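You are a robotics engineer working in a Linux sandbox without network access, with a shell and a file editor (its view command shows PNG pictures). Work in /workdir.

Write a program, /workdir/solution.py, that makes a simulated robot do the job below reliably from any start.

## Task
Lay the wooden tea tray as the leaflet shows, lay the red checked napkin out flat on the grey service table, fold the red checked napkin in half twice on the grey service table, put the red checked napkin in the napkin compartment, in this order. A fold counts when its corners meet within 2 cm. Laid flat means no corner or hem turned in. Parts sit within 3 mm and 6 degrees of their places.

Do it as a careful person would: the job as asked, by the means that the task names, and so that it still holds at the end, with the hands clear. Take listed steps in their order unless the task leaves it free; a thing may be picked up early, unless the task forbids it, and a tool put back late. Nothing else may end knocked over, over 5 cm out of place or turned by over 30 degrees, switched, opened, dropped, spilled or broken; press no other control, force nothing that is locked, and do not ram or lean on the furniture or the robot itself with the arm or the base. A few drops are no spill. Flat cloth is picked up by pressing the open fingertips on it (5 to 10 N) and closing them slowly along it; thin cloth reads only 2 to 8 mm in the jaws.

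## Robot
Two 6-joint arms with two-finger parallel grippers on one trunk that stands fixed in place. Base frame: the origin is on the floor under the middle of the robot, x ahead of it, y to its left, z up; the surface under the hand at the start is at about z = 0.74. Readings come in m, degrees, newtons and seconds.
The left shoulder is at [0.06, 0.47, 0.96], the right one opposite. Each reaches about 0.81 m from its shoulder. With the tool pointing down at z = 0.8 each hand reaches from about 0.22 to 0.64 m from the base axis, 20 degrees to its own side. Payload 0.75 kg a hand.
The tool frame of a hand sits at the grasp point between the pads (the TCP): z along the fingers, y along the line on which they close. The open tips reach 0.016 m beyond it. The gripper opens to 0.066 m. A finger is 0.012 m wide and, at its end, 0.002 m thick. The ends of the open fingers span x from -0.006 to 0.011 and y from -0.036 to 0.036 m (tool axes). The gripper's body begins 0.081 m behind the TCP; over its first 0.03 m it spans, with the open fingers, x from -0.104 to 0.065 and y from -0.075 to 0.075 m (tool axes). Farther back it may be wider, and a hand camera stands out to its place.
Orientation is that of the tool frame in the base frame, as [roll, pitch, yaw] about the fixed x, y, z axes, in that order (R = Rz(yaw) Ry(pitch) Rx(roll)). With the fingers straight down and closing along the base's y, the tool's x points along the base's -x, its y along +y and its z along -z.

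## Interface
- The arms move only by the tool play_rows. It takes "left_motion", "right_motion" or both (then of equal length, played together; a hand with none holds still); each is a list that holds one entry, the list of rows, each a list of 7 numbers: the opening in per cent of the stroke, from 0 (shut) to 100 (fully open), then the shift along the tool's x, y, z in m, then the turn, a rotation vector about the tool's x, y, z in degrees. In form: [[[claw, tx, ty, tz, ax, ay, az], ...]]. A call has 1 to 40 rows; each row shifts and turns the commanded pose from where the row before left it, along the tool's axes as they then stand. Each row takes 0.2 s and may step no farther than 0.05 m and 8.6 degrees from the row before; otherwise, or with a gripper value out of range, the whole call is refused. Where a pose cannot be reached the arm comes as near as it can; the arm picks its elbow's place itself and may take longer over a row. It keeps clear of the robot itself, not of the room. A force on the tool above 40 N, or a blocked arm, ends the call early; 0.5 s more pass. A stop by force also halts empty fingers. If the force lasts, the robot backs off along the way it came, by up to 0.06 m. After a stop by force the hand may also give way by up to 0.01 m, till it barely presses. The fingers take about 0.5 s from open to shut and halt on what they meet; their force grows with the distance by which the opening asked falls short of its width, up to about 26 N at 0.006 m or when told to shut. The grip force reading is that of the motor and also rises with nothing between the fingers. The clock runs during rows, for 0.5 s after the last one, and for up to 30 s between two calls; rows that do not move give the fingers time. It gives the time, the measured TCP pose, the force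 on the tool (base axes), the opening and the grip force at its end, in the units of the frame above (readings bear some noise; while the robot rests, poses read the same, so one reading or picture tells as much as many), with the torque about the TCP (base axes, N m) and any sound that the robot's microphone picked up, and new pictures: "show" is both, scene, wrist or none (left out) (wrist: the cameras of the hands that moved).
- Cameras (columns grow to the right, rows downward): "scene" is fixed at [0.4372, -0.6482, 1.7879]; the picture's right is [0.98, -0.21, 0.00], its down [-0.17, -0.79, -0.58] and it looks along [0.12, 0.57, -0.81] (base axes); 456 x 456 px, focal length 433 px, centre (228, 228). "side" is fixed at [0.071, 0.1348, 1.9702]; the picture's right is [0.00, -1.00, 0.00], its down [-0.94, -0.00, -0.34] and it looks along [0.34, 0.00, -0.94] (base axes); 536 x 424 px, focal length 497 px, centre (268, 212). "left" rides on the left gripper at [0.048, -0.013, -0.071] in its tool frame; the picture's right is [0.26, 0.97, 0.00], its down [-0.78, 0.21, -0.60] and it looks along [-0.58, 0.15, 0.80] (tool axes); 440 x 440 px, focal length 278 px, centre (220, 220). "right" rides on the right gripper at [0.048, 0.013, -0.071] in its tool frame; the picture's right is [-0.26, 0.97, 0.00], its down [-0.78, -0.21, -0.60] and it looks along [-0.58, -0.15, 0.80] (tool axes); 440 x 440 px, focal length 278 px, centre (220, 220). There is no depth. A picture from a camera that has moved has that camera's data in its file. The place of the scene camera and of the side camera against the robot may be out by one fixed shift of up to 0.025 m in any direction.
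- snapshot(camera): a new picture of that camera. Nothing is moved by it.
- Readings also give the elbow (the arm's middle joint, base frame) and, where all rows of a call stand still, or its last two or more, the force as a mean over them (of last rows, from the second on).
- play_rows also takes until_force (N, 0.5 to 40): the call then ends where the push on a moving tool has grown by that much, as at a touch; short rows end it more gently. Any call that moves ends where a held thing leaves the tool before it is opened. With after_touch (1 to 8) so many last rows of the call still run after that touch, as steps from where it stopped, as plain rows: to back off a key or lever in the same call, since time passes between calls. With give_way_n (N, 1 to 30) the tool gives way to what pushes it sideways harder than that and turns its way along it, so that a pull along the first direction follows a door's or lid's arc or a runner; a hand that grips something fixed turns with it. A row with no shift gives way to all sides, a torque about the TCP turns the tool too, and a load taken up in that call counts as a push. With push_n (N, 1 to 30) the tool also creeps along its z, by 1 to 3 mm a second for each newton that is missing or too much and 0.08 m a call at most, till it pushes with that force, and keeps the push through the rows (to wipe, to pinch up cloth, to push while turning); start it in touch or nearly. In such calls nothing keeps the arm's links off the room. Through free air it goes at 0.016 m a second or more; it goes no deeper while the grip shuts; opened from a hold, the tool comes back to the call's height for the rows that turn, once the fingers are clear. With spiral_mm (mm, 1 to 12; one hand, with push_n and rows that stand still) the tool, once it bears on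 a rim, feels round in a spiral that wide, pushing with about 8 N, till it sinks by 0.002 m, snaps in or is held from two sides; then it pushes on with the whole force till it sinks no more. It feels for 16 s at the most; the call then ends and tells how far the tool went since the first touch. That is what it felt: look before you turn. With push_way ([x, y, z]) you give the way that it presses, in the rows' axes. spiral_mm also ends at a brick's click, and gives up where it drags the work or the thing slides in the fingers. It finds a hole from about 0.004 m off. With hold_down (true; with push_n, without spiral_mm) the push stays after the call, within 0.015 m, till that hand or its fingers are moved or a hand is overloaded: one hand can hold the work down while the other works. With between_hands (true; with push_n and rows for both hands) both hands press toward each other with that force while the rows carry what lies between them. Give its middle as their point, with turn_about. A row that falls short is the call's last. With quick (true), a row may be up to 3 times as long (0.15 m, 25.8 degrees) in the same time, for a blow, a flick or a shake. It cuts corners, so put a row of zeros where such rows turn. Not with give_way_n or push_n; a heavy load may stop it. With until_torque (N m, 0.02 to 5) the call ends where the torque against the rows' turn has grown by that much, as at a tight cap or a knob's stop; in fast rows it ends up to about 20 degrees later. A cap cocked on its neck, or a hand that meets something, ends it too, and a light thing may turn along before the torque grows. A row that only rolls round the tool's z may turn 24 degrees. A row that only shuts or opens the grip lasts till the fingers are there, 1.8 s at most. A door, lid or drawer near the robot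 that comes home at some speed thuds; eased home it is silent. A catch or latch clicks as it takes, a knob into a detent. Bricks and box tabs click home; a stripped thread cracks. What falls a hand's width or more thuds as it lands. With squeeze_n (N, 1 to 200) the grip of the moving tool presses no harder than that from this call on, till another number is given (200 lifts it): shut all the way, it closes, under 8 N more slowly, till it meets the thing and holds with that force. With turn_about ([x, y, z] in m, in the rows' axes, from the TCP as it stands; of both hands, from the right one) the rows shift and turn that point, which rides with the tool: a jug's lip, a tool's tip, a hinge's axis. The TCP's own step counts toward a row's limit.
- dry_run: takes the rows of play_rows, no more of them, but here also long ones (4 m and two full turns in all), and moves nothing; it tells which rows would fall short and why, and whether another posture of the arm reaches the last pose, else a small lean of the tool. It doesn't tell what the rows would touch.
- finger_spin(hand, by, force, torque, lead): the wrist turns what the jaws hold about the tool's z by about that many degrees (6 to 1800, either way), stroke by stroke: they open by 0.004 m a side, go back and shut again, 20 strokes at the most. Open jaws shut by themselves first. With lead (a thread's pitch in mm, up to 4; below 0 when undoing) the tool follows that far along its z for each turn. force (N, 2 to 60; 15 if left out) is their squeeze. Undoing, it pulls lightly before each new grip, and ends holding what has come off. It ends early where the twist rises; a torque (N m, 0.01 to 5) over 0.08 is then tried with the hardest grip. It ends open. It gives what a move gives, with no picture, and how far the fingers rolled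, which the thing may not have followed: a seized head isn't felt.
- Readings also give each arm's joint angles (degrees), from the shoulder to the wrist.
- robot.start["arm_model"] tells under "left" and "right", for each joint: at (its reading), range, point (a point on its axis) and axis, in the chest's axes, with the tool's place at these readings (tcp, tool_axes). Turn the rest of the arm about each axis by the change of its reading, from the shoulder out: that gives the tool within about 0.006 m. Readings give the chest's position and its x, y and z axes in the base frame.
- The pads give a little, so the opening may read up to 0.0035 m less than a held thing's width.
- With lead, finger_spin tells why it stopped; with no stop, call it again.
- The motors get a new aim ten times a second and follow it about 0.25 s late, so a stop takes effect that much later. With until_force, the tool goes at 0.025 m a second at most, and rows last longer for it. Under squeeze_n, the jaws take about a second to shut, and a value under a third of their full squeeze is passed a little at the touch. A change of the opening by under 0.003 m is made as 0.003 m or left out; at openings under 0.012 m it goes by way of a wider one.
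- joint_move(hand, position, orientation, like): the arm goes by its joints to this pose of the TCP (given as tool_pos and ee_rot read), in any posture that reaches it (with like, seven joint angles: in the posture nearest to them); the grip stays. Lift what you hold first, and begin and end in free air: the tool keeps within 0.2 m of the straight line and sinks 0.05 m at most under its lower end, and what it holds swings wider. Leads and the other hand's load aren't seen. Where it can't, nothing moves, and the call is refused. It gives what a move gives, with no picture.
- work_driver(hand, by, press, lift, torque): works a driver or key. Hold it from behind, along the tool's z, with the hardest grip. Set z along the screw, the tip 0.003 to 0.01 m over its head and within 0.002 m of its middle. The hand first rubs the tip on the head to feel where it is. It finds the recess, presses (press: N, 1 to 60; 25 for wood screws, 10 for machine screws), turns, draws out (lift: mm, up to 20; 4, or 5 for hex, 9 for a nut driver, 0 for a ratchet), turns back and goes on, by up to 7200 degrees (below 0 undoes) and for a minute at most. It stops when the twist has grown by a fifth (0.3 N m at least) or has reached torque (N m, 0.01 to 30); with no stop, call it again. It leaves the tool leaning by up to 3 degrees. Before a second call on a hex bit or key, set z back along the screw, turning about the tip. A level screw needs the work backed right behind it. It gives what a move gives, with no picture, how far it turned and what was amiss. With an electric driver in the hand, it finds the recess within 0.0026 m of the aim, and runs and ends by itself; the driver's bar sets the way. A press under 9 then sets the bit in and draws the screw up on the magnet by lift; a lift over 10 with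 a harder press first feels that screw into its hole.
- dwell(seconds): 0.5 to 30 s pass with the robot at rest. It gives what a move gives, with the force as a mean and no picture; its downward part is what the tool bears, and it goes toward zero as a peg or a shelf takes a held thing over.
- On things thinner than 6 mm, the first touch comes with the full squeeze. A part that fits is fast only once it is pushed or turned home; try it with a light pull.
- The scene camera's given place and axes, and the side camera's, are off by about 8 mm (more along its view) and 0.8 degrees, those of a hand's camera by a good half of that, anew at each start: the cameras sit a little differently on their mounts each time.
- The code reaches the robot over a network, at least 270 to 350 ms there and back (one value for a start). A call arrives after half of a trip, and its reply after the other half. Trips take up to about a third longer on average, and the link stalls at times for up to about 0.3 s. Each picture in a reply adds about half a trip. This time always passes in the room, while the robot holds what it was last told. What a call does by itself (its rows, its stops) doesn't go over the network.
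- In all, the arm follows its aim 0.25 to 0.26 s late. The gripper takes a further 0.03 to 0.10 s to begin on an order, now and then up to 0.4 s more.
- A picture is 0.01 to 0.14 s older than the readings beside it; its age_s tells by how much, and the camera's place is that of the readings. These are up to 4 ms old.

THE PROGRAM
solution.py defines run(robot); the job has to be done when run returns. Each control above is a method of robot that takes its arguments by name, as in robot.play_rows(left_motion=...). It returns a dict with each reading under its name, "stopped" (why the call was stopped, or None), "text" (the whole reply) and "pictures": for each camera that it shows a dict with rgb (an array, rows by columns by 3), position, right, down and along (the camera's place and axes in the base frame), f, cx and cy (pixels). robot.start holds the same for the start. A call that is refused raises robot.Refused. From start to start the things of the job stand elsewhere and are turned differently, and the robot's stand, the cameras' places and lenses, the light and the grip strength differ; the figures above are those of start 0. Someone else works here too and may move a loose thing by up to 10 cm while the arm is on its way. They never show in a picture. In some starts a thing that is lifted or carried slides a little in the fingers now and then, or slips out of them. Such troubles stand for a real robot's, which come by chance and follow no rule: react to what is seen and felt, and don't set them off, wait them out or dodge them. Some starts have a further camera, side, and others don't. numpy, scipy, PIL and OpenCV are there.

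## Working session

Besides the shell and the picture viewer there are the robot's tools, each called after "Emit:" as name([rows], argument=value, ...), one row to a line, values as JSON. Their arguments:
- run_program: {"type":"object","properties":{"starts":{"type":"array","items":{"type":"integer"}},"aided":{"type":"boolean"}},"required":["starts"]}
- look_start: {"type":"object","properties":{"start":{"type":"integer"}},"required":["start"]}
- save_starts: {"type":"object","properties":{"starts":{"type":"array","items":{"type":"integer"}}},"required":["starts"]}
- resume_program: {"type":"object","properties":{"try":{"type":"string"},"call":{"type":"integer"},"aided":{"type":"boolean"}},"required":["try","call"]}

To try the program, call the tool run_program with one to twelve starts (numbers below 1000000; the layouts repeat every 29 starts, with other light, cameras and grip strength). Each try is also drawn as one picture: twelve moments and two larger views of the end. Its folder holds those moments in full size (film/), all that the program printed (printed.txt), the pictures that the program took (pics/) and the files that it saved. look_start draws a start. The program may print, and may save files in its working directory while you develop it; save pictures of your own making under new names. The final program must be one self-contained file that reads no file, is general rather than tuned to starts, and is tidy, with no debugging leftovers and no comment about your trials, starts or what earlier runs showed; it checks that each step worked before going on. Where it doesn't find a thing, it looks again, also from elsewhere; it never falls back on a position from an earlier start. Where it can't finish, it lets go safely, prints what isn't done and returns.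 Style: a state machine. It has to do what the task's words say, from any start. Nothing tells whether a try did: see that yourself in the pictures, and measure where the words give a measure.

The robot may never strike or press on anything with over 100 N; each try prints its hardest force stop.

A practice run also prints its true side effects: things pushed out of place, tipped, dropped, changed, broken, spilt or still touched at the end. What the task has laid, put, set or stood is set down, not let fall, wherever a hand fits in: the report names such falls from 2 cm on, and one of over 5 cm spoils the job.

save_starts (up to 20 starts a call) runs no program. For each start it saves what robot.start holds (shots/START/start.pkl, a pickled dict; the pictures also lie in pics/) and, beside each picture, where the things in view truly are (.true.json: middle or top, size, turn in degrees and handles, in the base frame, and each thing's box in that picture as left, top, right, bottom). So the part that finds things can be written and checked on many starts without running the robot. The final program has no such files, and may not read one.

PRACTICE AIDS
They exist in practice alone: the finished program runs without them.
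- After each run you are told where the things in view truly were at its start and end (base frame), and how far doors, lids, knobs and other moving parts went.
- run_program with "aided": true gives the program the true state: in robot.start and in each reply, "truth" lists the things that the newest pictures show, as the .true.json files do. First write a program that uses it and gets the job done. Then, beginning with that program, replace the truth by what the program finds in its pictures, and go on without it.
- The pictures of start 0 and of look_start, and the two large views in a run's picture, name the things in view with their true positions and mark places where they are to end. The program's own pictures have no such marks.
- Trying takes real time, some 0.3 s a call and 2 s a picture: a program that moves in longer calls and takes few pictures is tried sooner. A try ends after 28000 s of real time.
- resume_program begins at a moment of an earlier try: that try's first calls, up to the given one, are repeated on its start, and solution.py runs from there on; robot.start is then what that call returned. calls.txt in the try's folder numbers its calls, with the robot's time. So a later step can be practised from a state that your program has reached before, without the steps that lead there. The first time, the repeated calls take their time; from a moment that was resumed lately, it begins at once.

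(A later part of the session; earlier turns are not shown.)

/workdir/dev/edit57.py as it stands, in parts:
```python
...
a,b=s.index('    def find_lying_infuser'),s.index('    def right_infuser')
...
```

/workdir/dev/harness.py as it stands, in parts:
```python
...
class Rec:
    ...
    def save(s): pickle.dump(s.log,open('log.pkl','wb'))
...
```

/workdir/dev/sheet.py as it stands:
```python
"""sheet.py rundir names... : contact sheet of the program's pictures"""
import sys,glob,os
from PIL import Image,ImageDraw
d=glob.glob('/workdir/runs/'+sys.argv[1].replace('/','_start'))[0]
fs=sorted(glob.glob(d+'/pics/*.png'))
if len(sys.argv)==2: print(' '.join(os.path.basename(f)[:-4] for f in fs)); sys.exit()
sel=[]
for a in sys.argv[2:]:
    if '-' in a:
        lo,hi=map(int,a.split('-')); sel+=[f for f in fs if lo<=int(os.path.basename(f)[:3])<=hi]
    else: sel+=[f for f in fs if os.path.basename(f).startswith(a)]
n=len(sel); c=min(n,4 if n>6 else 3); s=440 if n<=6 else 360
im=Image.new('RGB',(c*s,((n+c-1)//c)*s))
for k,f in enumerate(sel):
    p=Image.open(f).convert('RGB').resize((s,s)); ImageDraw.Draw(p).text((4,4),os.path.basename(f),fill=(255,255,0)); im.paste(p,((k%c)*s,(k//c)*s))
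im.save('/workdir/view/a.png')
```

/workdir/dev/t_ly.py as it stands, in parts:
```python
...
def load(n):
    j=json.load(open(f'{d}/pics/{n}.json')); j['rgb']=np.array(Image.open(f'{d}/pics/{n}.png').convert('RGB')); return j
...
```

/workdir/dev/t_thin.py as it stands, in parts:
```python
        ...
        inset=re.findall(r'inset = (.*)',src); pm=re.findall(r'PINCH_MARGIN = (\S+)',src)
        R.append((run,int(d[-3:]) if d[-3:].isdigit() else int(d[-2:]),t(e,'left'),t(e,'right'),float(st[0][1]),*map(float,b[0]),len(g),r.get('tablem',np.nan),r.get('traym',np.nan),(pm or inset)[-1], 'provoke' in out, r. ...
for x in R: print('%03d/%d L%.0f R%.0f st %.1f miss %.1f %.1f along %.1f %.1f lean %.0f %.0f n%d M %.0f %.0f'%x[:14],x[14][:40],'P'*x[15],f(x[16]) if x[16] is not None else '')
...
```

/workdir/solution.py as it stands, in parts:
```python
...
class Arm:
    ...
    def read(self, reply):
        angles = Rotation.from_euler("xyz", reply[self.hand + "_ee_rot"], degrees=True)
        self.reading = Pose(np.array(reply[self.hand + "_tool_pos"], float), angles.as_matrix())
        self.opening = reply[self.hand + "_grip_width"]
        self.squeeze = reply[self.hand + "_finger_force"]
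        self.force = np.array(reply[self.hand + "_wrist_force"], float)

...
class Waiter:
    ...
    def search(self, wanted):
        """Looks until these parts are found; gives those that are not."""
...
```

```bash
cd /workdir/dev; sed -i "s/(pm or inset)\[-1\]/(pm or inset or ['-'])[-1]/" t_thin.py; python3 t_thin.py | awk -F/ '$1>=40' | cut -c1-130
```

```text
040/215 L41 R48 st 14.5 miss 0.5 3.2 along 0.2 2.3 lean 10 18 n1 M 8 5 -   -6   5   0   5
040/217 L38 R43 st 14.5 miss -1.0 2.3 along 0.8 -0.0 lean 8 20 n1 M 16 8 -  -10   4   3   4
040/218 L38 R49 st 13.5 miss 2.8 0.1 along -0.6 1.6 lean 4 20 n1 M 10 13 -  -10   2   2   6
040/221 L28 R49 st 13.5 miss -1.0 4.2 along -0.1 0.3 lean 4 20 n1 M 12 17 -   -9   8  -1   5
040/224 L30 R46 st 15.0 miss -0.5 3.0 along 0.7 1.6 lean 8 20 n1 M 12 16 -   -3   6   0   6
040/227 L32 R39 st 15.0 miss -1.5 2.9 along 1.1 0.9 lean 8 20 n1 M 24 9 -   -2   7  -2  13
040/228 L24 R50 st 13.5 miss 1.5 -3.6 along -2.0 1.9 lean 4 20 n1 M 11 12 -   -5   2  -1   7
040/229 L38 R38 st 15.5 miss -0.7 2.7 along -0.9 1.6 lean 4 22 n1 M 10 12 -   -8   5  -3  11
040/230 L28 R55 st 13.5 miss -0.2 2.7 along 0.9 1.0 lean 4 20 n1 M 11 19 -  -10   5   2   5
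040/231 L26 R27 st 25.0 miss -0.5 2.0 along 0.4 2.1 lean 4 22 n1 M 17 22 -  -10   1   3   1
041/203 L30 R53 st 13.0 miss -1.2 2.4 along -0.1 1.6 lean 10 18 n1 M 8 14 -   -7   5  -2   5
041/207 L30 R42 st 13.5 miss -0.2 3.0 along -1.0 0.1 lean 8 18 n1 M 9 9 -   -8   4  -2   5
041/209 L29 R32 st 5.5 miss 0.5 -1.0 along 0.5 1.2 lean 4 20 n1 M 170 nan -   -8  14  -8  12
041/212 L30 R36 st 15.0 miss 0.0 0.6 along 1.5 -1.4 lean 8 20 n1 M 15 13 -   -7   1   5   5
041/215 L38 R34 st 13.5 miss -0.5 0.7 along -0.5 -0.7 lean 4 20 n1 M 13 15 -   -7   4   0   4
041/217 L23 R51 st 12.5 miss -1.0 1.6 along 0.6 0.7 lean 10 18 n1 M 13 22 -  -10   5  -3   6
041/218 L25 R35 st 14.0 miss 0.0 2.9 along 0.4 0.4 lean 4 20 n1 M 15 25 -  -10   2   5   5
041/221 L22 R44 st 10.5 miss 0.3 2.3 along -0.9 -1.3 lean 10 18 n1 M 12 18 -   -7   9  -3   6
041/224 L25 R44 st 10.0 miss -1.0 3.4 along 0.8 2.5 lean 4 20 n1 M 14 16 -   -5   6  -5   6
041/228 L24 R40 st 14.5 miss -1.5 2.2 along -1.0 2.8 lean 4 20 n1 M 14 21 -   -4   3   1   7
041/230 L26 R28 st 14.0 miss -0.2 0.4 along 0.9 -0.4 lean 4 20 n1 M 16 18 -   -9   4   0   5
041/231 L28 R32 st 16.0 miss -0.2 1.7 along 0.4 2.0 lean 4 22 n1 M 43 40 -   -6  -5   6   1
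043/203 L25 R50 st 14.5 miss -2.2 0.3 along -0.5 0.7 lean 6 20 n1 M 13 15 -   -4   8  -3   6
043/204 L33 R49 st 14.0 miss -0.7 3.9 along -0.4 0.9 lean 4 20 n1 M 20 17 -   -4   7  -1   6
043/206 L51 R48 st 18.0 miss 0.3 4.0 along -0.3 2.1 lean 4 22 n1 M 17 17 -   -1   8   1   8
043/207 L27 R43 st 15.0 miss -0.2 5.1 along -2.0 2.0 lean 4 20 n1 M 10 13 -   -6   6  -1   6
043/210 L26 R49 st 25.0 miss -1.2 4.3 along -0.3 2.3 lean 8 20 n1 M 10 15 -   -4   6   1   7
043/212 L30 R46 st 16.0 miss -1.5 2.0 along -0.7 1.0 lean 8 20 n2 M 27 28 -   -5   4   4   6
043/213 L24 R40 st 15.5 miss -0.5 2.8 along -0.6 3.0 lean 6 20 n1 M 9 7 -   -4   6  -1   8
043/217 L23 R36 st 12.0 miss -0.5 1.9 along 1.4 1.2 lean 4 20 n1 M 15 16 -   -7   9  -7   9
043/218 L45 R35 st 15.5 miss -1.2 0.4 along 1.8 2.2 lean 6 20 n1 M 24 22 -   -2   6   1   9
043/221 L26 R44 st 12.0 miss 0.0 4.1 along 1.9 0.3 lean 4 20 n1 M 42 41 -   -3  14  -9  13
043/224 L28 R33 st 14.5 miss -1.5 2.6 along 1.0 0.2 lean 8 20 n1 M 26 17 -   -1   8  -1   8
043/230 L29 R47 st 13.0 miss 0.3 0.4 along -1.6 -1.0 lean 10 18 n1 M 13 15 -   -4   8  -5   7
044/203 L34 R50 st 13.0 miss -0.2 4.1 along -0.1 1.6 lean 10 18 n1 M 9 11 -   -9   6  -2   6
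044/204 L30 R41 st 12.0 miss 0.5 1.7 along 0.6 0.3 lean 8 18 n1 M 17 16 -   -8   5  -2   5
044/206 L29 R33 st 16.0 miss 0.3 -0.4 along -0.8 0.5 lean 4 22 n1 M 15 10 -   -5   6   1   5
044/207 L37 R50 st 15.0 miss 0.8 4.0 along 0.6 0.4 lean 10 18 n1 M 6 8 -   -5   5  -1   6
044/210 L31 R36 st 15.0 miss -0.5 1.2 along 0.2 1.9 lean 10 18 n1 M 15 12 -   -5   5   1   6
044/212 L28 R49 st 14.0 miss -0.2 2.5 along 0.5 2.5 lean 6 20 n1 M 14 7 -   -7   1   0   5
044/213 L54 R45 st 13.5 miss -1.2 2.4 along 1.7 0.9 lean 4 20 n1 M 22 22 -   -8   2  -1   4
044/217 L68 R38 st 13.5 miss 0.0 2.3 along 0.3 1.1 lean 8 20 n1 M 18 17 -  -13   4   3   3
044/218 L7 R40 st 13.5 miss 0.8 1.1 along 1.9 1.7 lean 4 20 n2 M 19 22 -   -9   3   1   6
044/221 L47 R40 st 12.5 miss 0.8 -0.0 along 0.4 0.9 lean 4 20 n1 M 24 nan -   -7   7  -2   5
044/224 L37 R33 st 13.5 miss 0.5 -0.5 along 0.8 -0.6 lean 10 18 n1 M 20 11 -   -4   5  -2   7
044/230 L49 R44 st 14.0 miss 1.8 -3.3 along 1.5 -0.6 lean 4 20 n2 M 19 21 -   -8   4  -1   5
045/203 L30 R45 st 12.0 miss -2.0 2.5 along 1.1 2.3 lean 4 20 n1 M 10 13 -   -7   5  -3   5
045/204 L29 R42 st 12.0 miss -1.0 1.6 along 0.1 0.1 lean 4 20 n1 M 10 12 -   -9   5  -3   5
045/206 L51 R29 st 14.5 miss 0.8 0.2 along 0.3 0.6 lean 4 20 n1 M 42 36 -   -8   5   0   5
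045/207 L36 R45 st 13.5 miss -0.5 1.8 along 1.2 0.7 lean 4 20 n1 M 12 10 -   -7   4  -1   4
045/210 L21 R36 st 14.5 miss -1.0 0.2 along -0.6 1.6 lean 8 20 n1 M 9 10 -   -7   4   2   5
045/212 L26 R46 st 12.0 miss 1.3 4.2 along 0.8 2.4 lean 10 18 n1 M 9 17 -   -7   2  -1   5
045/213 L23 R36 st 13.5 miss -1.0 2.0 along 0.1 1.4 lean 4 20 n1 M 9 8 -   -8   3  -2   5
045/217 L26 R43 st 13.0 miss -1.0 1.2 along -0.5 0.5 lean 4 20 n1 M 10 16 -   -9   5  -2   6
045/218 L24 R40 st 14.5 miss -1.5 1.6 along 2.2 0.5 lean 8 20 n1 M 15 19 -  -11   2   4   4
045/221 L39 R36 st 12.0 miss 0.0 2.6 along -1.0 0.3 lean 10 18 n1 M 10 8 -  -10   7  -1   5
045/224 L29 R47 st 12.0 miss -0.7 0.2 along -0.5 0.2 lean 4 20 n1 M 13 16 -   -6   6  -1   5
045/230 L28 R48 st 12.5 miss -1.2 0.0 along 1.4 -1.0 lean 4 20 n1 M 14 20 -   -8   6  -1   6
047/203 L30 R34 st 14.5 miss -1.0 1.2 along 0.5 2.0 lean 8 20 n1 M 9 10 -   -5   5   0   6
047/204 L38 R50 st 13.5 miss -0.7 4.5 along 2.1 2.1 lean 8 20 n1 M 12 11 -   -7   5  -1   5
047/206 L69 R31 st 14.5 miss -0.2 4.5 along -0.8 2.6 lean 4 22 n1 M 30 24 -   -8   6   0   5
047/207 L26 R24 st 13.5 miss 0.8 3.8 along 0.4 0.8 lean 10 18 n2 M 34 10 -   -8   4  -3   4
047/210 L33 R49 st 15.0 miss -0.5 0.9 along 0.2 2.2 lean 8 20 n1 M 11 12 -   -7   5   0   5
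047/212 L28 R49 st 13.0 miss -1.7 3.9 along 1.7 1.3 lean 6 20 n1 M 12 7 -   -8   1   0   5
047/213 L30 R54 st 13.5 miss -1.0 3.9 along 3.0 3.1 lean 8 20 n1 M 10 9 -  -10   3   0   4
047/217 L36 R38 st 3.0 miss -1.0 6.3 along 0.3 1.6 lean 4 20 n1 M 220 nan -  -10  14 -22  14
047/218 L27 R40 st 14.0 miss -1.7 -0.1 along 1.9 0.5 lean 8 20 n1 M 14 7 -   -9   2   0   7
047/221 L26 R36 st 10.0 miss 0.0 3.2 along -0.7 -0.4 lean 4 20 n1 M 47 119 -   -7  11  -6   7
047/224 L32 R43 st 25.0 miss -0.5 5.7 along -0.8 3.3 lean 6 20 n1 M 10 6 -   -6   5  -2   5
047/230 L23 R38 st 12.0 miss -1.2 3.0 along 2.3 2.0 lean 4 20 n1 M 12 16 -   -9   4  -3   4
048/203 L44 R42 st 13.5 miss 1.8 2.2 along -0.7 2.8 lean 8 18 n2 M 16 14 0.0025   -8   6  -2   4
048/204 L26 R36 st 25.0 miss 1.0 -0.6 along -1.2 -0.7 lean 8 18 n2 M 166 nan 0.0025   -8   7  -1   7
048/206 L29 R29 st 16.5 miss -0.5 3.4 along -0.7 1.3 lean 4 20 n2 M 7 10 0.0025   -5   6   0   5
048/207 L30 R33 st 25.0 miss -0.2 0.9 along 0.7 0.7 lean 8 18 n2 M 160 nan 0.0025   -7   7  -4   6
048/210 L28 R27 st 15.0 miss 0.3 0.8 along -1.1 -1.5 lean 8 18 n2 M 10 8 0.0025   -6   6   0   6
048/212 L30 R34 st 13.0 miss 0.5 1.5 along 2.7 0.1 lean 8 18 n2 M 185 nan 0.0025   -9   2   2   5
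048/213 L23 R30 st 13.0 miss -1.2 -1.2 along 0.6 0.9 lean 8 18 n2 M 30 27 0.0025   -8   3   0   5
048/217 L37 R50 st 12.5 miss -1.7 3.2 along 2.2 1.1 lean 8 18 n1 M 15 14 0.0025   -9   6  -3   7
048/218 L25 R37 st 14.0 miss -1.5 2.3 along 0.1 0.6 lean 4 20 n1 M 20 11 0.0025   -8   3   1   7
048/221 L26 R33 st 12.0 miss -1.2 2.1 along -1.6 1.4 lean 8 18 n2 M 9 256 0.0025   -6   8  -1   5
048/224 L39 R41 st 25.0 miss -2.0 3.3 along 0.5 1.6 lean 8 18 n1 M 12 15 0.0025   -6   7  -3   7
048/230 L25 R30 st 12.0 miss -0.2 2.0 along 2.2 0.4 lean 4 18 n2 M 17 10 0.0025   -9   5  -3   4
049/205 L38 R27 st 15.0 miss -1.0 3.9 along -0.0 1.7 lean 8 18 n2 M 27 12 0.0035   -1   0   3   5
049/206 L27 R27 st 14.0 miss 0.5 3.7 along -1.3 0.4 lean 4 18 n2 M 55 56 0.0035   -8   5   1   3
049/209 L26 R51 st 10.5 miss -1.2 0.8 along 1.1 1.0 lean 8 16 n1 M 18 9 0.0035  -12   4  -2   3
049/210 L24 R29 st 25.0 miss -0.7 4.0 along 0.5 -1.2 lean 4 18 n2 M 57 58 0.0035   -6   7  -1   7
049/211 L33 R31 st 14.0 miss 0.0 3.8 along -0.6 2.9 lean 10 16 n2 M 13 9 0.0035   -5   5  -2   7
049/213 L26 R38 st 15.0 miss -1.0 1.5 along 0.1 0.5 lean 8 18 n1 M 22 18 0.0035   -7   1   1   3
049/214 L24 R24 st 17.0 miss -0.2 0.3 along -0.4 1.7 lean 8 18 n2 M 50 53 0.0035    1   4  -1  14
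049/215 L28 R42 st 25.0 miss -0.2 0.8 along -0.9 0.3 lean 4 18 n1 M 19 10 0.0035   -6   6  -1   7
049/221 L36 R25 st 12.0 miss -0.2 1.5 along -1.4 -0.5 lean 4 18 n2 M nan nan 0.0035   -8   7  -3   6
049/224 L31 R25 st 25.0 miss 0.0 1.6 along -0.8 -0.7 lean 6 18 n2 M 35 27 0.0035   -7   5  -3   5
049/227 L30 R34 st 16.5 miss -1.2 0.3 along -0.2 0.3 lean 4 20 n1 M 22 12 0.0035    1   5  -1  12
049/228 L26 R8 st 12.0 miss 0.3 0.0 along 1.1 -1.4 lean 8 16 n2 M 182 nan 0.0035   -6   3  -1   8
050/205 L27 R30 st 14.5 miss 2.8 3.4 along -0.5 1.6 lean 6 18 n2 M 9 10 0.0035 P   2   2  -1   7
050/206 L26 R31 st 18.0 miss 0.3 4.5 along 0.2 0.9 lean 4 20 n2 M 21 19 0.0035 P   2   7   1   7
050/209 L29 R43 st 10.5 miss -1.7 5.5 along 1.6 2.3 lean 4 18 n1 M 18 9 0.0035 P -11   5  -4   4
050/210 L23 R36 st 25.0 miss -0.7 1.2 along -0.2 1.8 lean 10 16 n1 M 30 20 0.0035 P  -8   5  -3   5
050/211 L31 R28 st 15.0 miss -0.5 3.2 along 0.0 0.5 lean 8 18 n2 M 34 54 0.0035 P  -4   5  -2   5
050/213 L35 R35 st 14.0 miss -0.2 3.1 along -0.5 1.0 lean 8 18 n1 M 20 10 0.0035 P  -6   3  -1   5
050/214 L25 R35 st 16.0 miss -1.0 0.4 along 0.2 0.9 lean 10 18 n1 M 17 10 0.0035 P  -3   3  -2  12
050/215 L35 R36 st 13.0 miss -1.7 5.6 along 0.1 1.5 lean 4 18 n1 M 18 10 0.0035 P  -7   5  -1   5
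050/221 L32 R43 st 13.5 miss -1.7 3.2 along 0.2 0.4 lean 8 18 n1 M 13 14 0.0035 P  -7   6  -1   4
050/224 L27 R30 st 13.0 miss -0.5 2.5 along -0.1 1.5 lean 8 18 n2 M 11 9 0.0035 P  -6   5   0   4
050/227 L33 R24 st 14.0 miss -0.7 3.9 along 1.3 -0.1 lean 8 18 n2 M 20 22 0.0035 P  -2   5   0  10
050/228 L30 R9 st 13.0 miss -1.5 1.0 along 0.6 -1.1 lean 6 18 n2 M 232 nan 0.0035 P  -5   4  -2   8
051/234 L29 R46 st 14.0 miss -0.5 -1.5 along 2.1 1.2 lean 10 18 n1 M 11 8 0.003   -8   3   3   5
051/237 L28 R28 st 14.0 miss -1.5 2.3 along 0.5 0.6 lean 4 20 n2 M 17 16 0.003   -9   5  -2   8
051/240 L23 R33 st 12.0 miss -1.0 3.2 along -0.3 -0.1 lean 8 18 n1 M 10 11 0.003   -7   4  -1   5
051/243 L50 R96 st 16.5 miss 0.5 2.9 along 0.8 2.0 lean 10 18 n1 M 49 82 0.003   -2   5   1  13
051/248 L29 R51 st 12.0 miss 0.3 -0.3 along -0.8 0.5 lean 4 20 n1 M 13 8 0.003   -9   3   1   4
051/251 L29 R50 st 14.0 miss -1.5 4.3 along -1.8 2.3 lean 4 20 n1 M 15 11 0.003   -7   5   0   5
051/252 L28 R35 st 15.0 miss -1.2 1.0 along -1.8 -0.6 lean 10 18 n1 M 15 7 0.003   -5   2   4   5
051/254 L29 R35 st 15.0 miss 0.0 3.9 along 0.5 0.1 lean 10 18 n1 M 13 8 0.003  -11   4   3   3
051/256 L29 R52 st 12.5 miss -1.0 3.3 along 0.2 3.4 lean 4 20 n1 M 12 10 0.003   -5   7  -1   8
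051/258 L23 R44 st 15.0 miss 0.0 1.9 along 0.8 -1.5 lean 4 20 n1 M 11 10 0.003   -6   8   1  10
```

```bash
cd /workdir/runs; for r in 045_start203 047_start203 048_start203 049_start205 050_start205 051_start234; do echo "== $r"; python3 - $r <<'E'
import sys,re
s=open(sys.argv[1]+'/solution.py').read()
m=re.search(r'    def (pinch_across|fold_again)\(self, cloth.*?(?=\n    def (bite_again|wheel|fold_again))',s,re.S)
t=m.group(0)
print('\n'.join(l for l in t.split('\n') if re.search(r'inset|span = |pressed = |provoke|opening =|opening=|, opening',l))[:1500])
print(re.findall(r'for leans in .*',s))
E
done
```

```text
== 045_start203
        rig, pose, opening = self.rig, cloth.pose, 0.05
        span = Span(pose.p - 0.003 * far, bearing(far), 0.15, (0, 20), (True, False)).leaning()
                      "right": span.pose("right", 0.16).shifted(-0.06 * LEFTWARD)}, opening=opening, step=0.04)
        ends = self.look_at_ends(span, opening, {"left": lambda _: (0.012, 0.026),
        span = span.through(crease - 0.017 * far, edge + (np.clip(strip, 0.01, 0.018) - 0.0025) * far - 0.001 * left).leaning()
        pressed = land(rig, {hand: span.upright(hand) for hand in HANDS}, 6, left, miss, {"left": 0.0012, "right": 0.003})
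['for leans in sorted(product(range(-20, 21, 2), range(8, 45, 2)), key=lambda pair: np.hypot(pair[0] - 4, pair[1])):']
== 047_start203
        rig, pose, opening = self.rig, cloth.pose, 0.05
        span = Span(pose.p - 0.003 * far, bearing(far), 0.15, (0, 20), (True, False)).leaning()
                      "right": span.pose("right", 0.16).shifted(-0.06 * LEFTWARD)}, opening=opening, step=0.04)
        ends = self.look_at_ends(span, opening, {"left": lambda _: (0.012, 0.026),
        span = span.through(crease - 0.017 * far, edge + (np.clip(strip, 0.01, 0.018) - 0.0015) * far - 0.001 * left).leaning()
        pressed = land(rig, {hand: span.upright(hand) for hand in HANDS}, 9, left, miss, {"left": 0.0012, "right": 0.005})
['for leans in sorted(product(range(-20, 21, 2), range(8, 45, 2)), key=lambda pair: np.hypot(pair[0] - 4, pair[1])):']
== 048_start203
        rig, pose, opening = self.rig, cloth.pose, 0.05
        span = Span(pose.p - 0.003 * far, bearing(far), 0.15, (0, 20), (True, False)).leaning()
                      "right": span.pose("right", 0.16).shifted(-0.06 * LEFTWARD)}, opening=opening, step=0.04)
        ends = self.look_at_ends(span, opening, {"left": lambda _: (0.012, 0.026),
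        span = span.through(crease - 0.017 * far, edge + (np.clip(strip, 0.005, 0.018) - PINCH_MARGIN) * far - 0.001 * left).leaning()
        pressed = land(rig, {hand: span.upright(hand) for hand in HANDS}, 6, left, miss, {"left": 0.0012, "right": 0.003})
['for leans in sorted(product(range(-20, 21, 2), range(8, 45, 2)), key=lambda pair: np.hypot(pair[0] - 4, pair[1])):']
== 049_start205
        rig, pose, opening = self.rig, cloth.pose, 0.05
        span = Span(pose.p - 0.003 * far, bearing(far), 0.15, (0, 20), (True, False)).leaning()
                      "right": span.pose("right", 0.16).shifted(-0.06 * LEFTWARD)}, opening=opening, step=0.04)
        ends = self.look_at_ends(span, opening, {"left": lambda _: (0.012, 0.026),
        span = span.through(crease - 0.017 * far, edge + (np.clip(strip, 0.005, 0.018) - PINCH_MARGIN) * far - 0.001 * left).leaning()
        pressed = land(rig, {hand: span.upright(hand) for hand in HANDS}, 6, left, miss, {"left": 0.0012, "right": 0.003})
['for leans in sorted(product(range(-20, 21, 2), range(8, 45, 2)), key=lambda pair: np.hypot(pair[0] - 4, pair[1])):']
== 050_start205
        rig, pose, opening = self.rig, cloth.pose, 0.05
        span = Span(pose.p - 0.003 * far, bearing(far), 0.15, (0, 20), (True, False)).leaning()
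                      "right": span.pose("right", 0.16).shifted(-0.06 * LEFTWARD)}, opening=opening, step=0.04)
        ends = self.look_at_ends(span, opening, {"left": lambda _: (0.012, 0.026),
        span = span.through(crease - 0.017 * far, edge + (np.clip(strip, 0.005, 0.018) - PINCH_MARGIN) * far - 0.001 * left).leaning()
        pressed = land(rig, {hand: span.upright(hand) for hand in HANDS}, 6, left, miss, {"left": 0.0012, "right": 0.003})
            span = replace(span, leans=(span.leans[0], span.leans[1] + 4))
['for leans in sorted(product(range(-20, 21, 2), range(8, 45, 2)), key=lambda pair: np.hypot(pair[0] - 4, pair[1])):']
== 051_start234
        rig, pose, opening = self.rig, cloth.pose, 0.05
        span = Span(pose.p - 0.003 * far, bearing(far), 0.15, (0, 20), (True, False)).leaning()
                      "right": span.pose("right", 0.16).shifted(-0.06 * LEFTWARD)}, opening=opening, step=0.04)
        ends = self.look_at_ends(span, opening, {"left": lambda _: (0.012, 0.026),
        span = span.through(crease - 0.017 * far, edge + (np.clip(strip, 0.005, 0.018) - PINCH_MARGIN) * far - 0.001 * left).leaning()
        pressed = land(rig, {hand: span.upright(hand) for hand in HANDS}, 6, left, miss, {"left": 0.0012, "right": 0.003})
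            span = replace(span, leans=(span.leans[0], span.leans[1] + 4))
['for leans in sorted(product(range(-20, 21, 2), range(8, 45, 2)), key=lambda pair: np.hypot(pair[0] - 4, pair[1])):']
```

```bash
cd /workdir/runs; diff 047_start203/solution.py 048_start203/solution.py | cut -c1-220 | head -70; echo =======; diff 050_start205/solution.py 051_start234/solution.py | cut -c1-220 | head -60
```

```text
1313a1314,1316
> TWO_LAYERS = 0.0033     # a pinch that holds both layers is at least so thick
> WAD = 0.0048            # one layer that reads thicker has bunched up
> REOPEN = 0.016
1491a1495
> PINCH_MARGIN = 0.0025      # the fingertips land this far short of the upper layer, so that they bear on the lower one
1626,1627c1630,1631
<     def pinch(self, span, pressed, even=lambda: True):
<         """Shuts the pressed hands and, if the pinches are sound, lifts them a little; gives the span that they hold."""
---
>     def take_up(self, span, pressed, sound):
>         """Lifts the pinches a little, or undoes them if they aren't sound; gives the span that they hold."""
1629,1632c1633
<         before={h:toe_of(rig[h]) for h in HANDS}  # DEV
<         gather(rig, HANDS, pressed)
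<         print('   shut w',*[round(rig[h].opening*1e4) for h in HANDS],'drift',*['%.1f'%(1000*(toe_of(rig[h])-before[h])@heading(span.bearing+90)) for h in HANDS])  # DEV
<         if min(rig[hand].opening for hand in HANDS) < 0.0011 or not even():
---
>         if min(rig[hand].opening for hand in HANDS) < 0.0011 or not sound:
1659c1660,1662
<         span = self.pinch(span, pressed)
---
>         gather(rig, HANDS, pressed)
>         print('   shut w',*[round(rig[h].opening*1e4) for h in HANDS],'drift 0 0')  # DEV
>         span = self.take_up(span, pressed, max(rig[hand].opening for hand in HANDS) < WAD)
1678c1681
<         span = span.through(crease - 0.017 * far, edge + (np.clip(strip, 0.01, 0.018) - 0.0015) * far - 0.001 * left).leaning()
---
>         span = span.through(crease - 0.017 * far, edge + (np.clip(strip, 0.005, 0.018) - PINCH_MARGIN) * far - 0.001 * left).leaning()
1692c1695
<             return not choosy or np.allclose(stripes, (0.0183, -0.0258), atol=0.005)
---
>             return np.allclose(stripes, (0.0183, -0.0258), atol=0.005)
1694c1697
<         pressed = land(rig, {hand: span.upright(hand) for hand in HANDS}, 9, left, miss, {"left": 0.0012, "right": 0.005})
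---
>         pressed = land(rig, {hand: span.upright(hand) for hand in HANDS}, 6, left, miss, {"left": 0.0012, "right": 0.003})
1696c1699,1715
<         return self.pinch(span, pressed, even)
---
>         gather(rig, HANDS, pressed)
>         print('   shut w',*[round(rig[h].opening*1e4) for h in HANDS],'drift 0 0')  # DEV
>         sound = not choosy or even()
>         if sound and rig["right"].opening < TWO_LAYERS:
>             self.bite_again(span, pressed)
>         return self.take_up(span, pressed, sound)
> 
>     def bite_again(self, span, pressed):
>         """The right hand has caught only the lower layer: it hops inwards along the ridge that it has raised."""
>         rig, arm = self.rig, self.rig["right"]
>         rig.grip(["right"], REOPEN, 2, **pressed)
>         goal = standing_on(span.end("right") - (PINCH_MARGIN + 0.003) * span.outward("right"), arm.pose.R)
>         rig.go("right", arm.pose.raised(0.02), goal.raised(0.02), opening=REOPEN + 0.008, step=0.01)
>         DEV.pic(self,'bite','right')  # DEV
>         gather(rig, ["right"], press_down(rig, {"right": goal}, 5))
>         print('   again w',round(arm.opening*1e4))  # DEV
>         DEV.pic(self,'bitten','right')  # DEV
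1737c1756
<     def draw_top_layer(self, hand, cloth, recess):
---
>     def draw_top_layer(self, cloth, recess):
1740c1759,1760
<         start = reaching(hand, cloth.corners[0] - recess - 0.036 * heading(cloth.yaw + 45), facing(cloth.yaw, 0))
---
>         start = reaching("right", cloth.corners[0] - recess - 0.036 * heading(cloth.yaw + 45) + 0.002 * UP,
>                          facing(cloth.yaw, 0))
1742,1747c1762,1766
<         rig.park(OTHER[hand])
<         rig.travel(hand, start.raised(0.04), opening=0.02, rest=1)
<         pressed = press_down(rig, {hand: start}, 2)
=======
1314a1315
> EMPTY_PINCH = 0.0011
1501c1502
< PINCH_MARGIN = 0.0035      # the fingertips land this far short of the upper layer, so that they bear on the lower one
---
> PINCH_MARGIN = 0.003       # the fingertips land this far short of the upper layer, so that they bear on the lower one
1639c1640
<         if min(rig[hand].opening for hand in HANDS) < 0.0011 or not sound:
---
>         if min(rig[hand].opening for hand in HANDS) < EMPTY_PINCH or not sound:
1709c1710
<         if sound and pinch_thickness(rig["right"]) < TWO_LAYERS:
---
>         if sound and rig["right"].opening > EMPTY_PINCH and pinch_thickness(rig["right"]) < TWO_LAYERS:
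2079,2088c2080
< DEV.napkin_only=True; DEV.verbose=False; DEV.trace=False
< PINCH_MARGIN=.0075
< _land=land
< def land(rig, goals, push, across, miss, allowed):
<     if allowed['left']<.002:
<         g=goals['right']; t=g(toe(g.R)); hinge=np.cross(unit(level(g.R[:,2])),UP)
<         R=turn(7*hinge)@g.R
<         print('   provoke',np.round(g.R[:,2],2),np.round(R[:,2],2))
<         goals=dict(goals,right=standing_on(t,R))
<     return _land(rig, goals, push, across, miss, allowed)
---
> DEV.napkin_only=False; DEV.verbose=True
```

```bash
cd /workdir/dev; cat t_pf.py; python3 sheet.py 057/273; cat /workdir/runs/057_start273/pics/$(ls /workdir/runs/057_start273/pics | grep right.json | tail -12 | head -1)
```

```text
import glob,json,os,sys,numpy as np
from PIL import Image,ImageDraw
tiles=[]
for d in sorted(glob.glob('/workdir/runs/054_start*')+glob.glob('/workdir/runs/057_start*')):
    L=sorted(glob.glob(d+'/pics/*_left.png'))
    if d.endswith('267'): continue
    f=L[-2]
    im=Image.open(f).convert('RGB').crop((20,0,420,290)).resize((360,261)); ImageDraw.Draw(im).text((3,3),d[-3:]+' '+os.path.basename(f),fill=(255,255,0)); tiles.append(np.array(im))
tiles+=[0*tiles[0]]*(-len(tiles)%4)
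Image.fromarray(np.vstack([np.hstack(tiles[k:k+4]) for k in range(0,len(tiles),4)])).save('/workdir/view/b.png')
000_left 000_right 000_scene 000_side 001_left 001_right 002_right 004_right 005_right 007_right 010_left 012_left 013_left 015_left 018_left 019_left 019_right 021_left 021_right 022_left 022_right 025_left 026_left 034_left 035_left 041_left 044_right 045_right 055_right 057_right 071_right 073_left 075_left 082_left 083_left 088_left 091_right 092_right 100_right 101_right 112_right 113_right 123_right 126_left 127_left 134_left 135_left 139_left 142_right 143_right 152_right 153_right 161_right 163_left 164_left 171_left 172_left 176_left 179_right 180_right 187_right 188_right 197_right 198_left 198_right 199_left 199_right 200_left 200_right 208_left 208_right 209_left 209_right 210_left 210_right 212_left 212_right 214_left 214_right 233_left 233_right 235_left 235_right 241_left 248_left 255_left 277_left 279_left 281_right 295_right 296_right 317_right 318_right 326_right 327_right
{"position": [0.3144, -0.1532, 1.0739], "right": [-0.9682, 0.244, 0.0565], "down": [0.2229, 0.7369, 0.6382], "along": [0.1141, 0.6304, -0.7678], "f": 278.2, "cx": 220.0, "cy": 220.0, "age_s": 0.134}
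```

```bash
cd /workdir/dev; cat > t_hv.py <<'E'
import glob,json,os,sys,numpy as np,cv2
from PIL import Image,ImageDraw
tiles=[]
for d in sorted(glob.glob('/workdir/runs/054_start*')+glob.glob('/workdir/runs/057_start*')):
    if d.endswith('267'): continue
    c=[]
    for f in sorted(glob.glob(d+'/pics/*_right.json')):
        j=json.load(open(f))
        if os.path.exists(f.replace('right','left')) and j['position'][2]<0.93 and abs(j['along'][1])<0.45 and j['position'][0]<0.36 and j['along'][0]<0.3 and int(os.path.basename(f)[:3])>100: c.append((f,j))
    print(d[-3:],[os.path.basename(f)[:3] for f,_ in c],np.round(c[0][1]['position'],3) if c else '')
    if not c: continue
    f,j=c[0]
    rgb=np.array(Image.open(f.replace('.json','.png')).convert('RGB'))
    P=np.array(j['position']);R=np.array([j['right'],j['down'],j['along']])
    # point on the table under the pixel (220,60)
    def back(u,v):
        ray=R.T@np.array([(u-220)/j['f'],(v-220)/j['f'],1]); return P+ray*(0.742-P[2])/ray[2]
    c0=back(235,110)
    xs=c0[0]+np.arange(-0.04,0.05,0.0005); ys=c0[1]+np.arange(0.085,-0.085,-0.0005)
    X=np.stack(np.broadcast_arrays(xs[::-1,None],ys[None,:],0.742),-1)
    q=(X-P)@R.T; uv=q[...,:2]/q[...,2:]*j['f']+220
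    im=cv2.remap(rgb,uv[...,0].astype('f'),uv[...,1].astype('f'),cv2.INTER_LINEAR)
    im=np.clip(im*(200/np.percentile(im,97)),0,255).astype('uint8')
    im=Image.fromarray(im); ImageDraw.Draw(im).text((3,3),d[-3:]+(' REBITE' if d[-3:] in '260 268 271 273 278 281 282' else ''),fill=(255,255,0)); tiles.append(np.array(im))
tiles+=[0*tiles[0]]*(-len(tiles)%4)
Image.fromarray(np.vstack([np.hstack(tiles[k:k+4]) for k in range(0,len(tiles),4)])).save('/workdir/view/b.png')
E
python3 t_hv.py
```

```text
259 [] 
260 [] 
261 [] 
262 [] 
263 [] 
264 [] 
265 [] 
266 [] 
268 [] 
269 [] 
270 [] 
271 [] 
272 [] 
273 [] 
274 [] 
275 [] 
276 [] 
277 [] 
278 [] 
279 [] 
280 [] 
281 [] 
282 [] Traceback (most recent call last):
  File "/workdir/dev/t_hv.py", line 25, in <module>
    tiles+=[0*tiles[0]]*(-len(tiles)%4)
              ~~~~~^^^
IndexError: list index out of range
```

View /workdir/view/b.png

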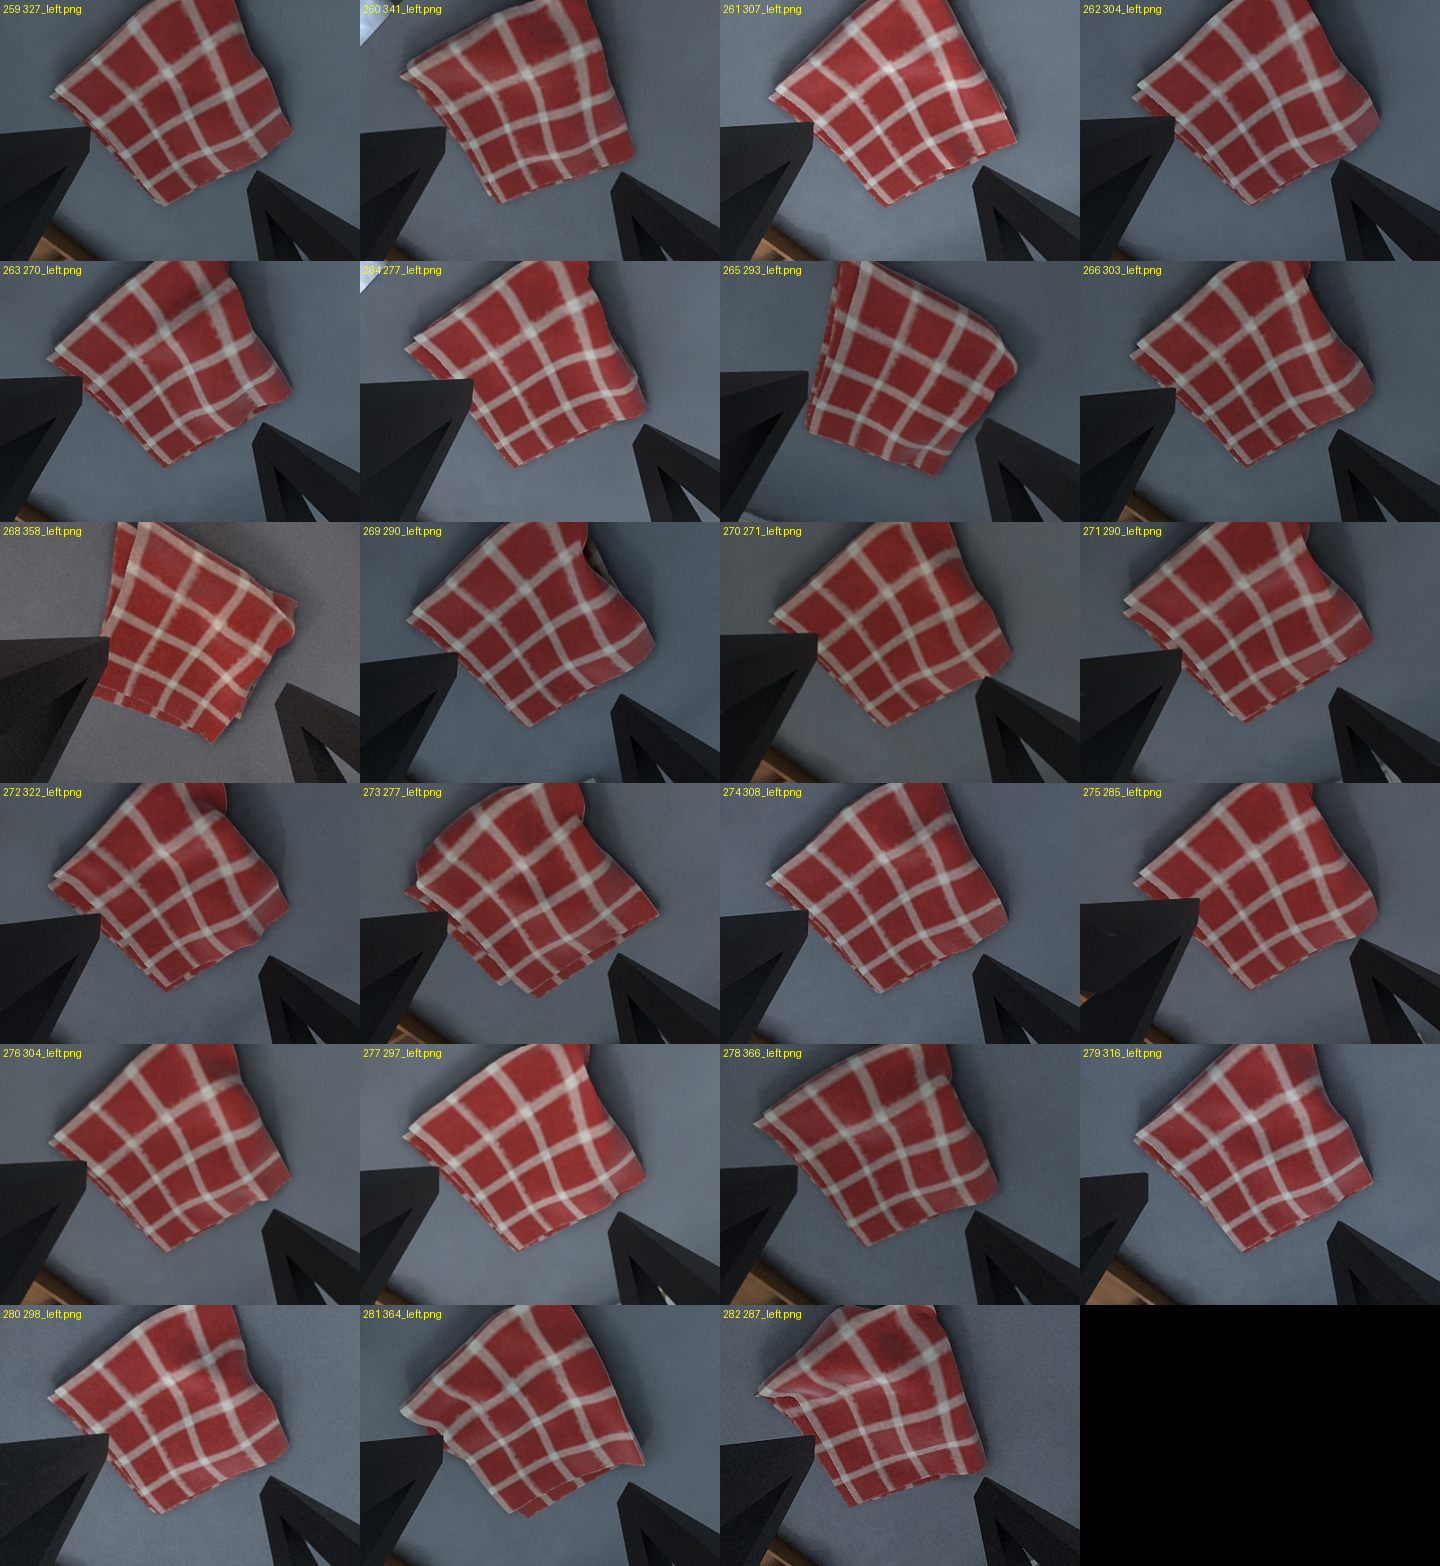

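```bash
cd /workdir/dev; cat /workdir/runs/057_start273/pics/235_right.json; echo; cat /workdir/runs/057_start273/pics/235_left.json; echo;  cat /workdir/runs/057_start273/pics/214_right.json
```

```text
{"position": [0.2405, 0.0702, 0.8719], "right": [0.2526, 0.9631, 0.093], "down": [0.6263, -0.236, 0.7429], "along": [0.7375, -0.1295, -0.6629], "f": 278.2, "cx": 220.0, "cy": 220.0, "age_s": 0.126}
{"position": [0.4076, 0.0425, 0.8797], "right": [-0.2676, 0.9626, 0.0409], "down": [0.7892, 0.1947, 0.5823], "along": [0.5527, 0.1881, -0.8119], "f": 278.2, "cx": 220.0, "cy": 220.0, "age_s": 0.12}
{"position": [0.3549, -0.146, 0.8769], "right": [-0.9502, 0.3005, 0.0829], "down": [0.2616, 0.6243, 0.7361], "along": [0.1694, 0.7211, -0.6718], "f": 278.2, "cx": 220.0, "cy": 220.0, "age_s": 0.121}
```

```bash
cd /workdir/dev; sed -i "s/j\['along'\]\[0\]<0.3 and/j['along'][0]>0.5 and/" t_hv.py; python3 t_hv.py
```

```text
259 ['305'] [0.232 0.073 0.869]
260 ['288'] [0.269 0.072 0.867]
261 ['244', '280'] [0.237 0.068 0.874]
262 ['274'] [0.232 0.083 0.873]
263 ['229'] [0.239 0.08  0.869]
264 ['255'] [0.252 0.086 0.869]
265 ['268'] [0.242 0.082 0.868]
266 ['260'] [0.241 0.076 0.868]
268 ['323'] [0.232 0.078 0.869]
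269 ['255'] [0.24  0.076 0.872]
270 ['242'] [0.241 0.067 0.873]
271 ['253'] [0.242 0.078 0.875]
272 ['268', '293'] [0.241 0.074 0.872]
273 ['235'] [0.24  0.07  0.872]
274 ['254', '285'] [0.243 0.068 0.868]
275 ['261'] [0.236 0.076 0.873]
276 ['283'] [0.244 0.063 0.868]
277 ['270'] [0.233 0.08  0.869]
278 ['332'] [0.235 0.073 0.869]
279 ['274'] [0.235 0.072 0.869]
280 ['274'] [0.237 0.074 0.864]
281 ['279', '310'] [0.236 0.075 0.87 ]
282 ['252'] [0.242 0.064 0.867]
```

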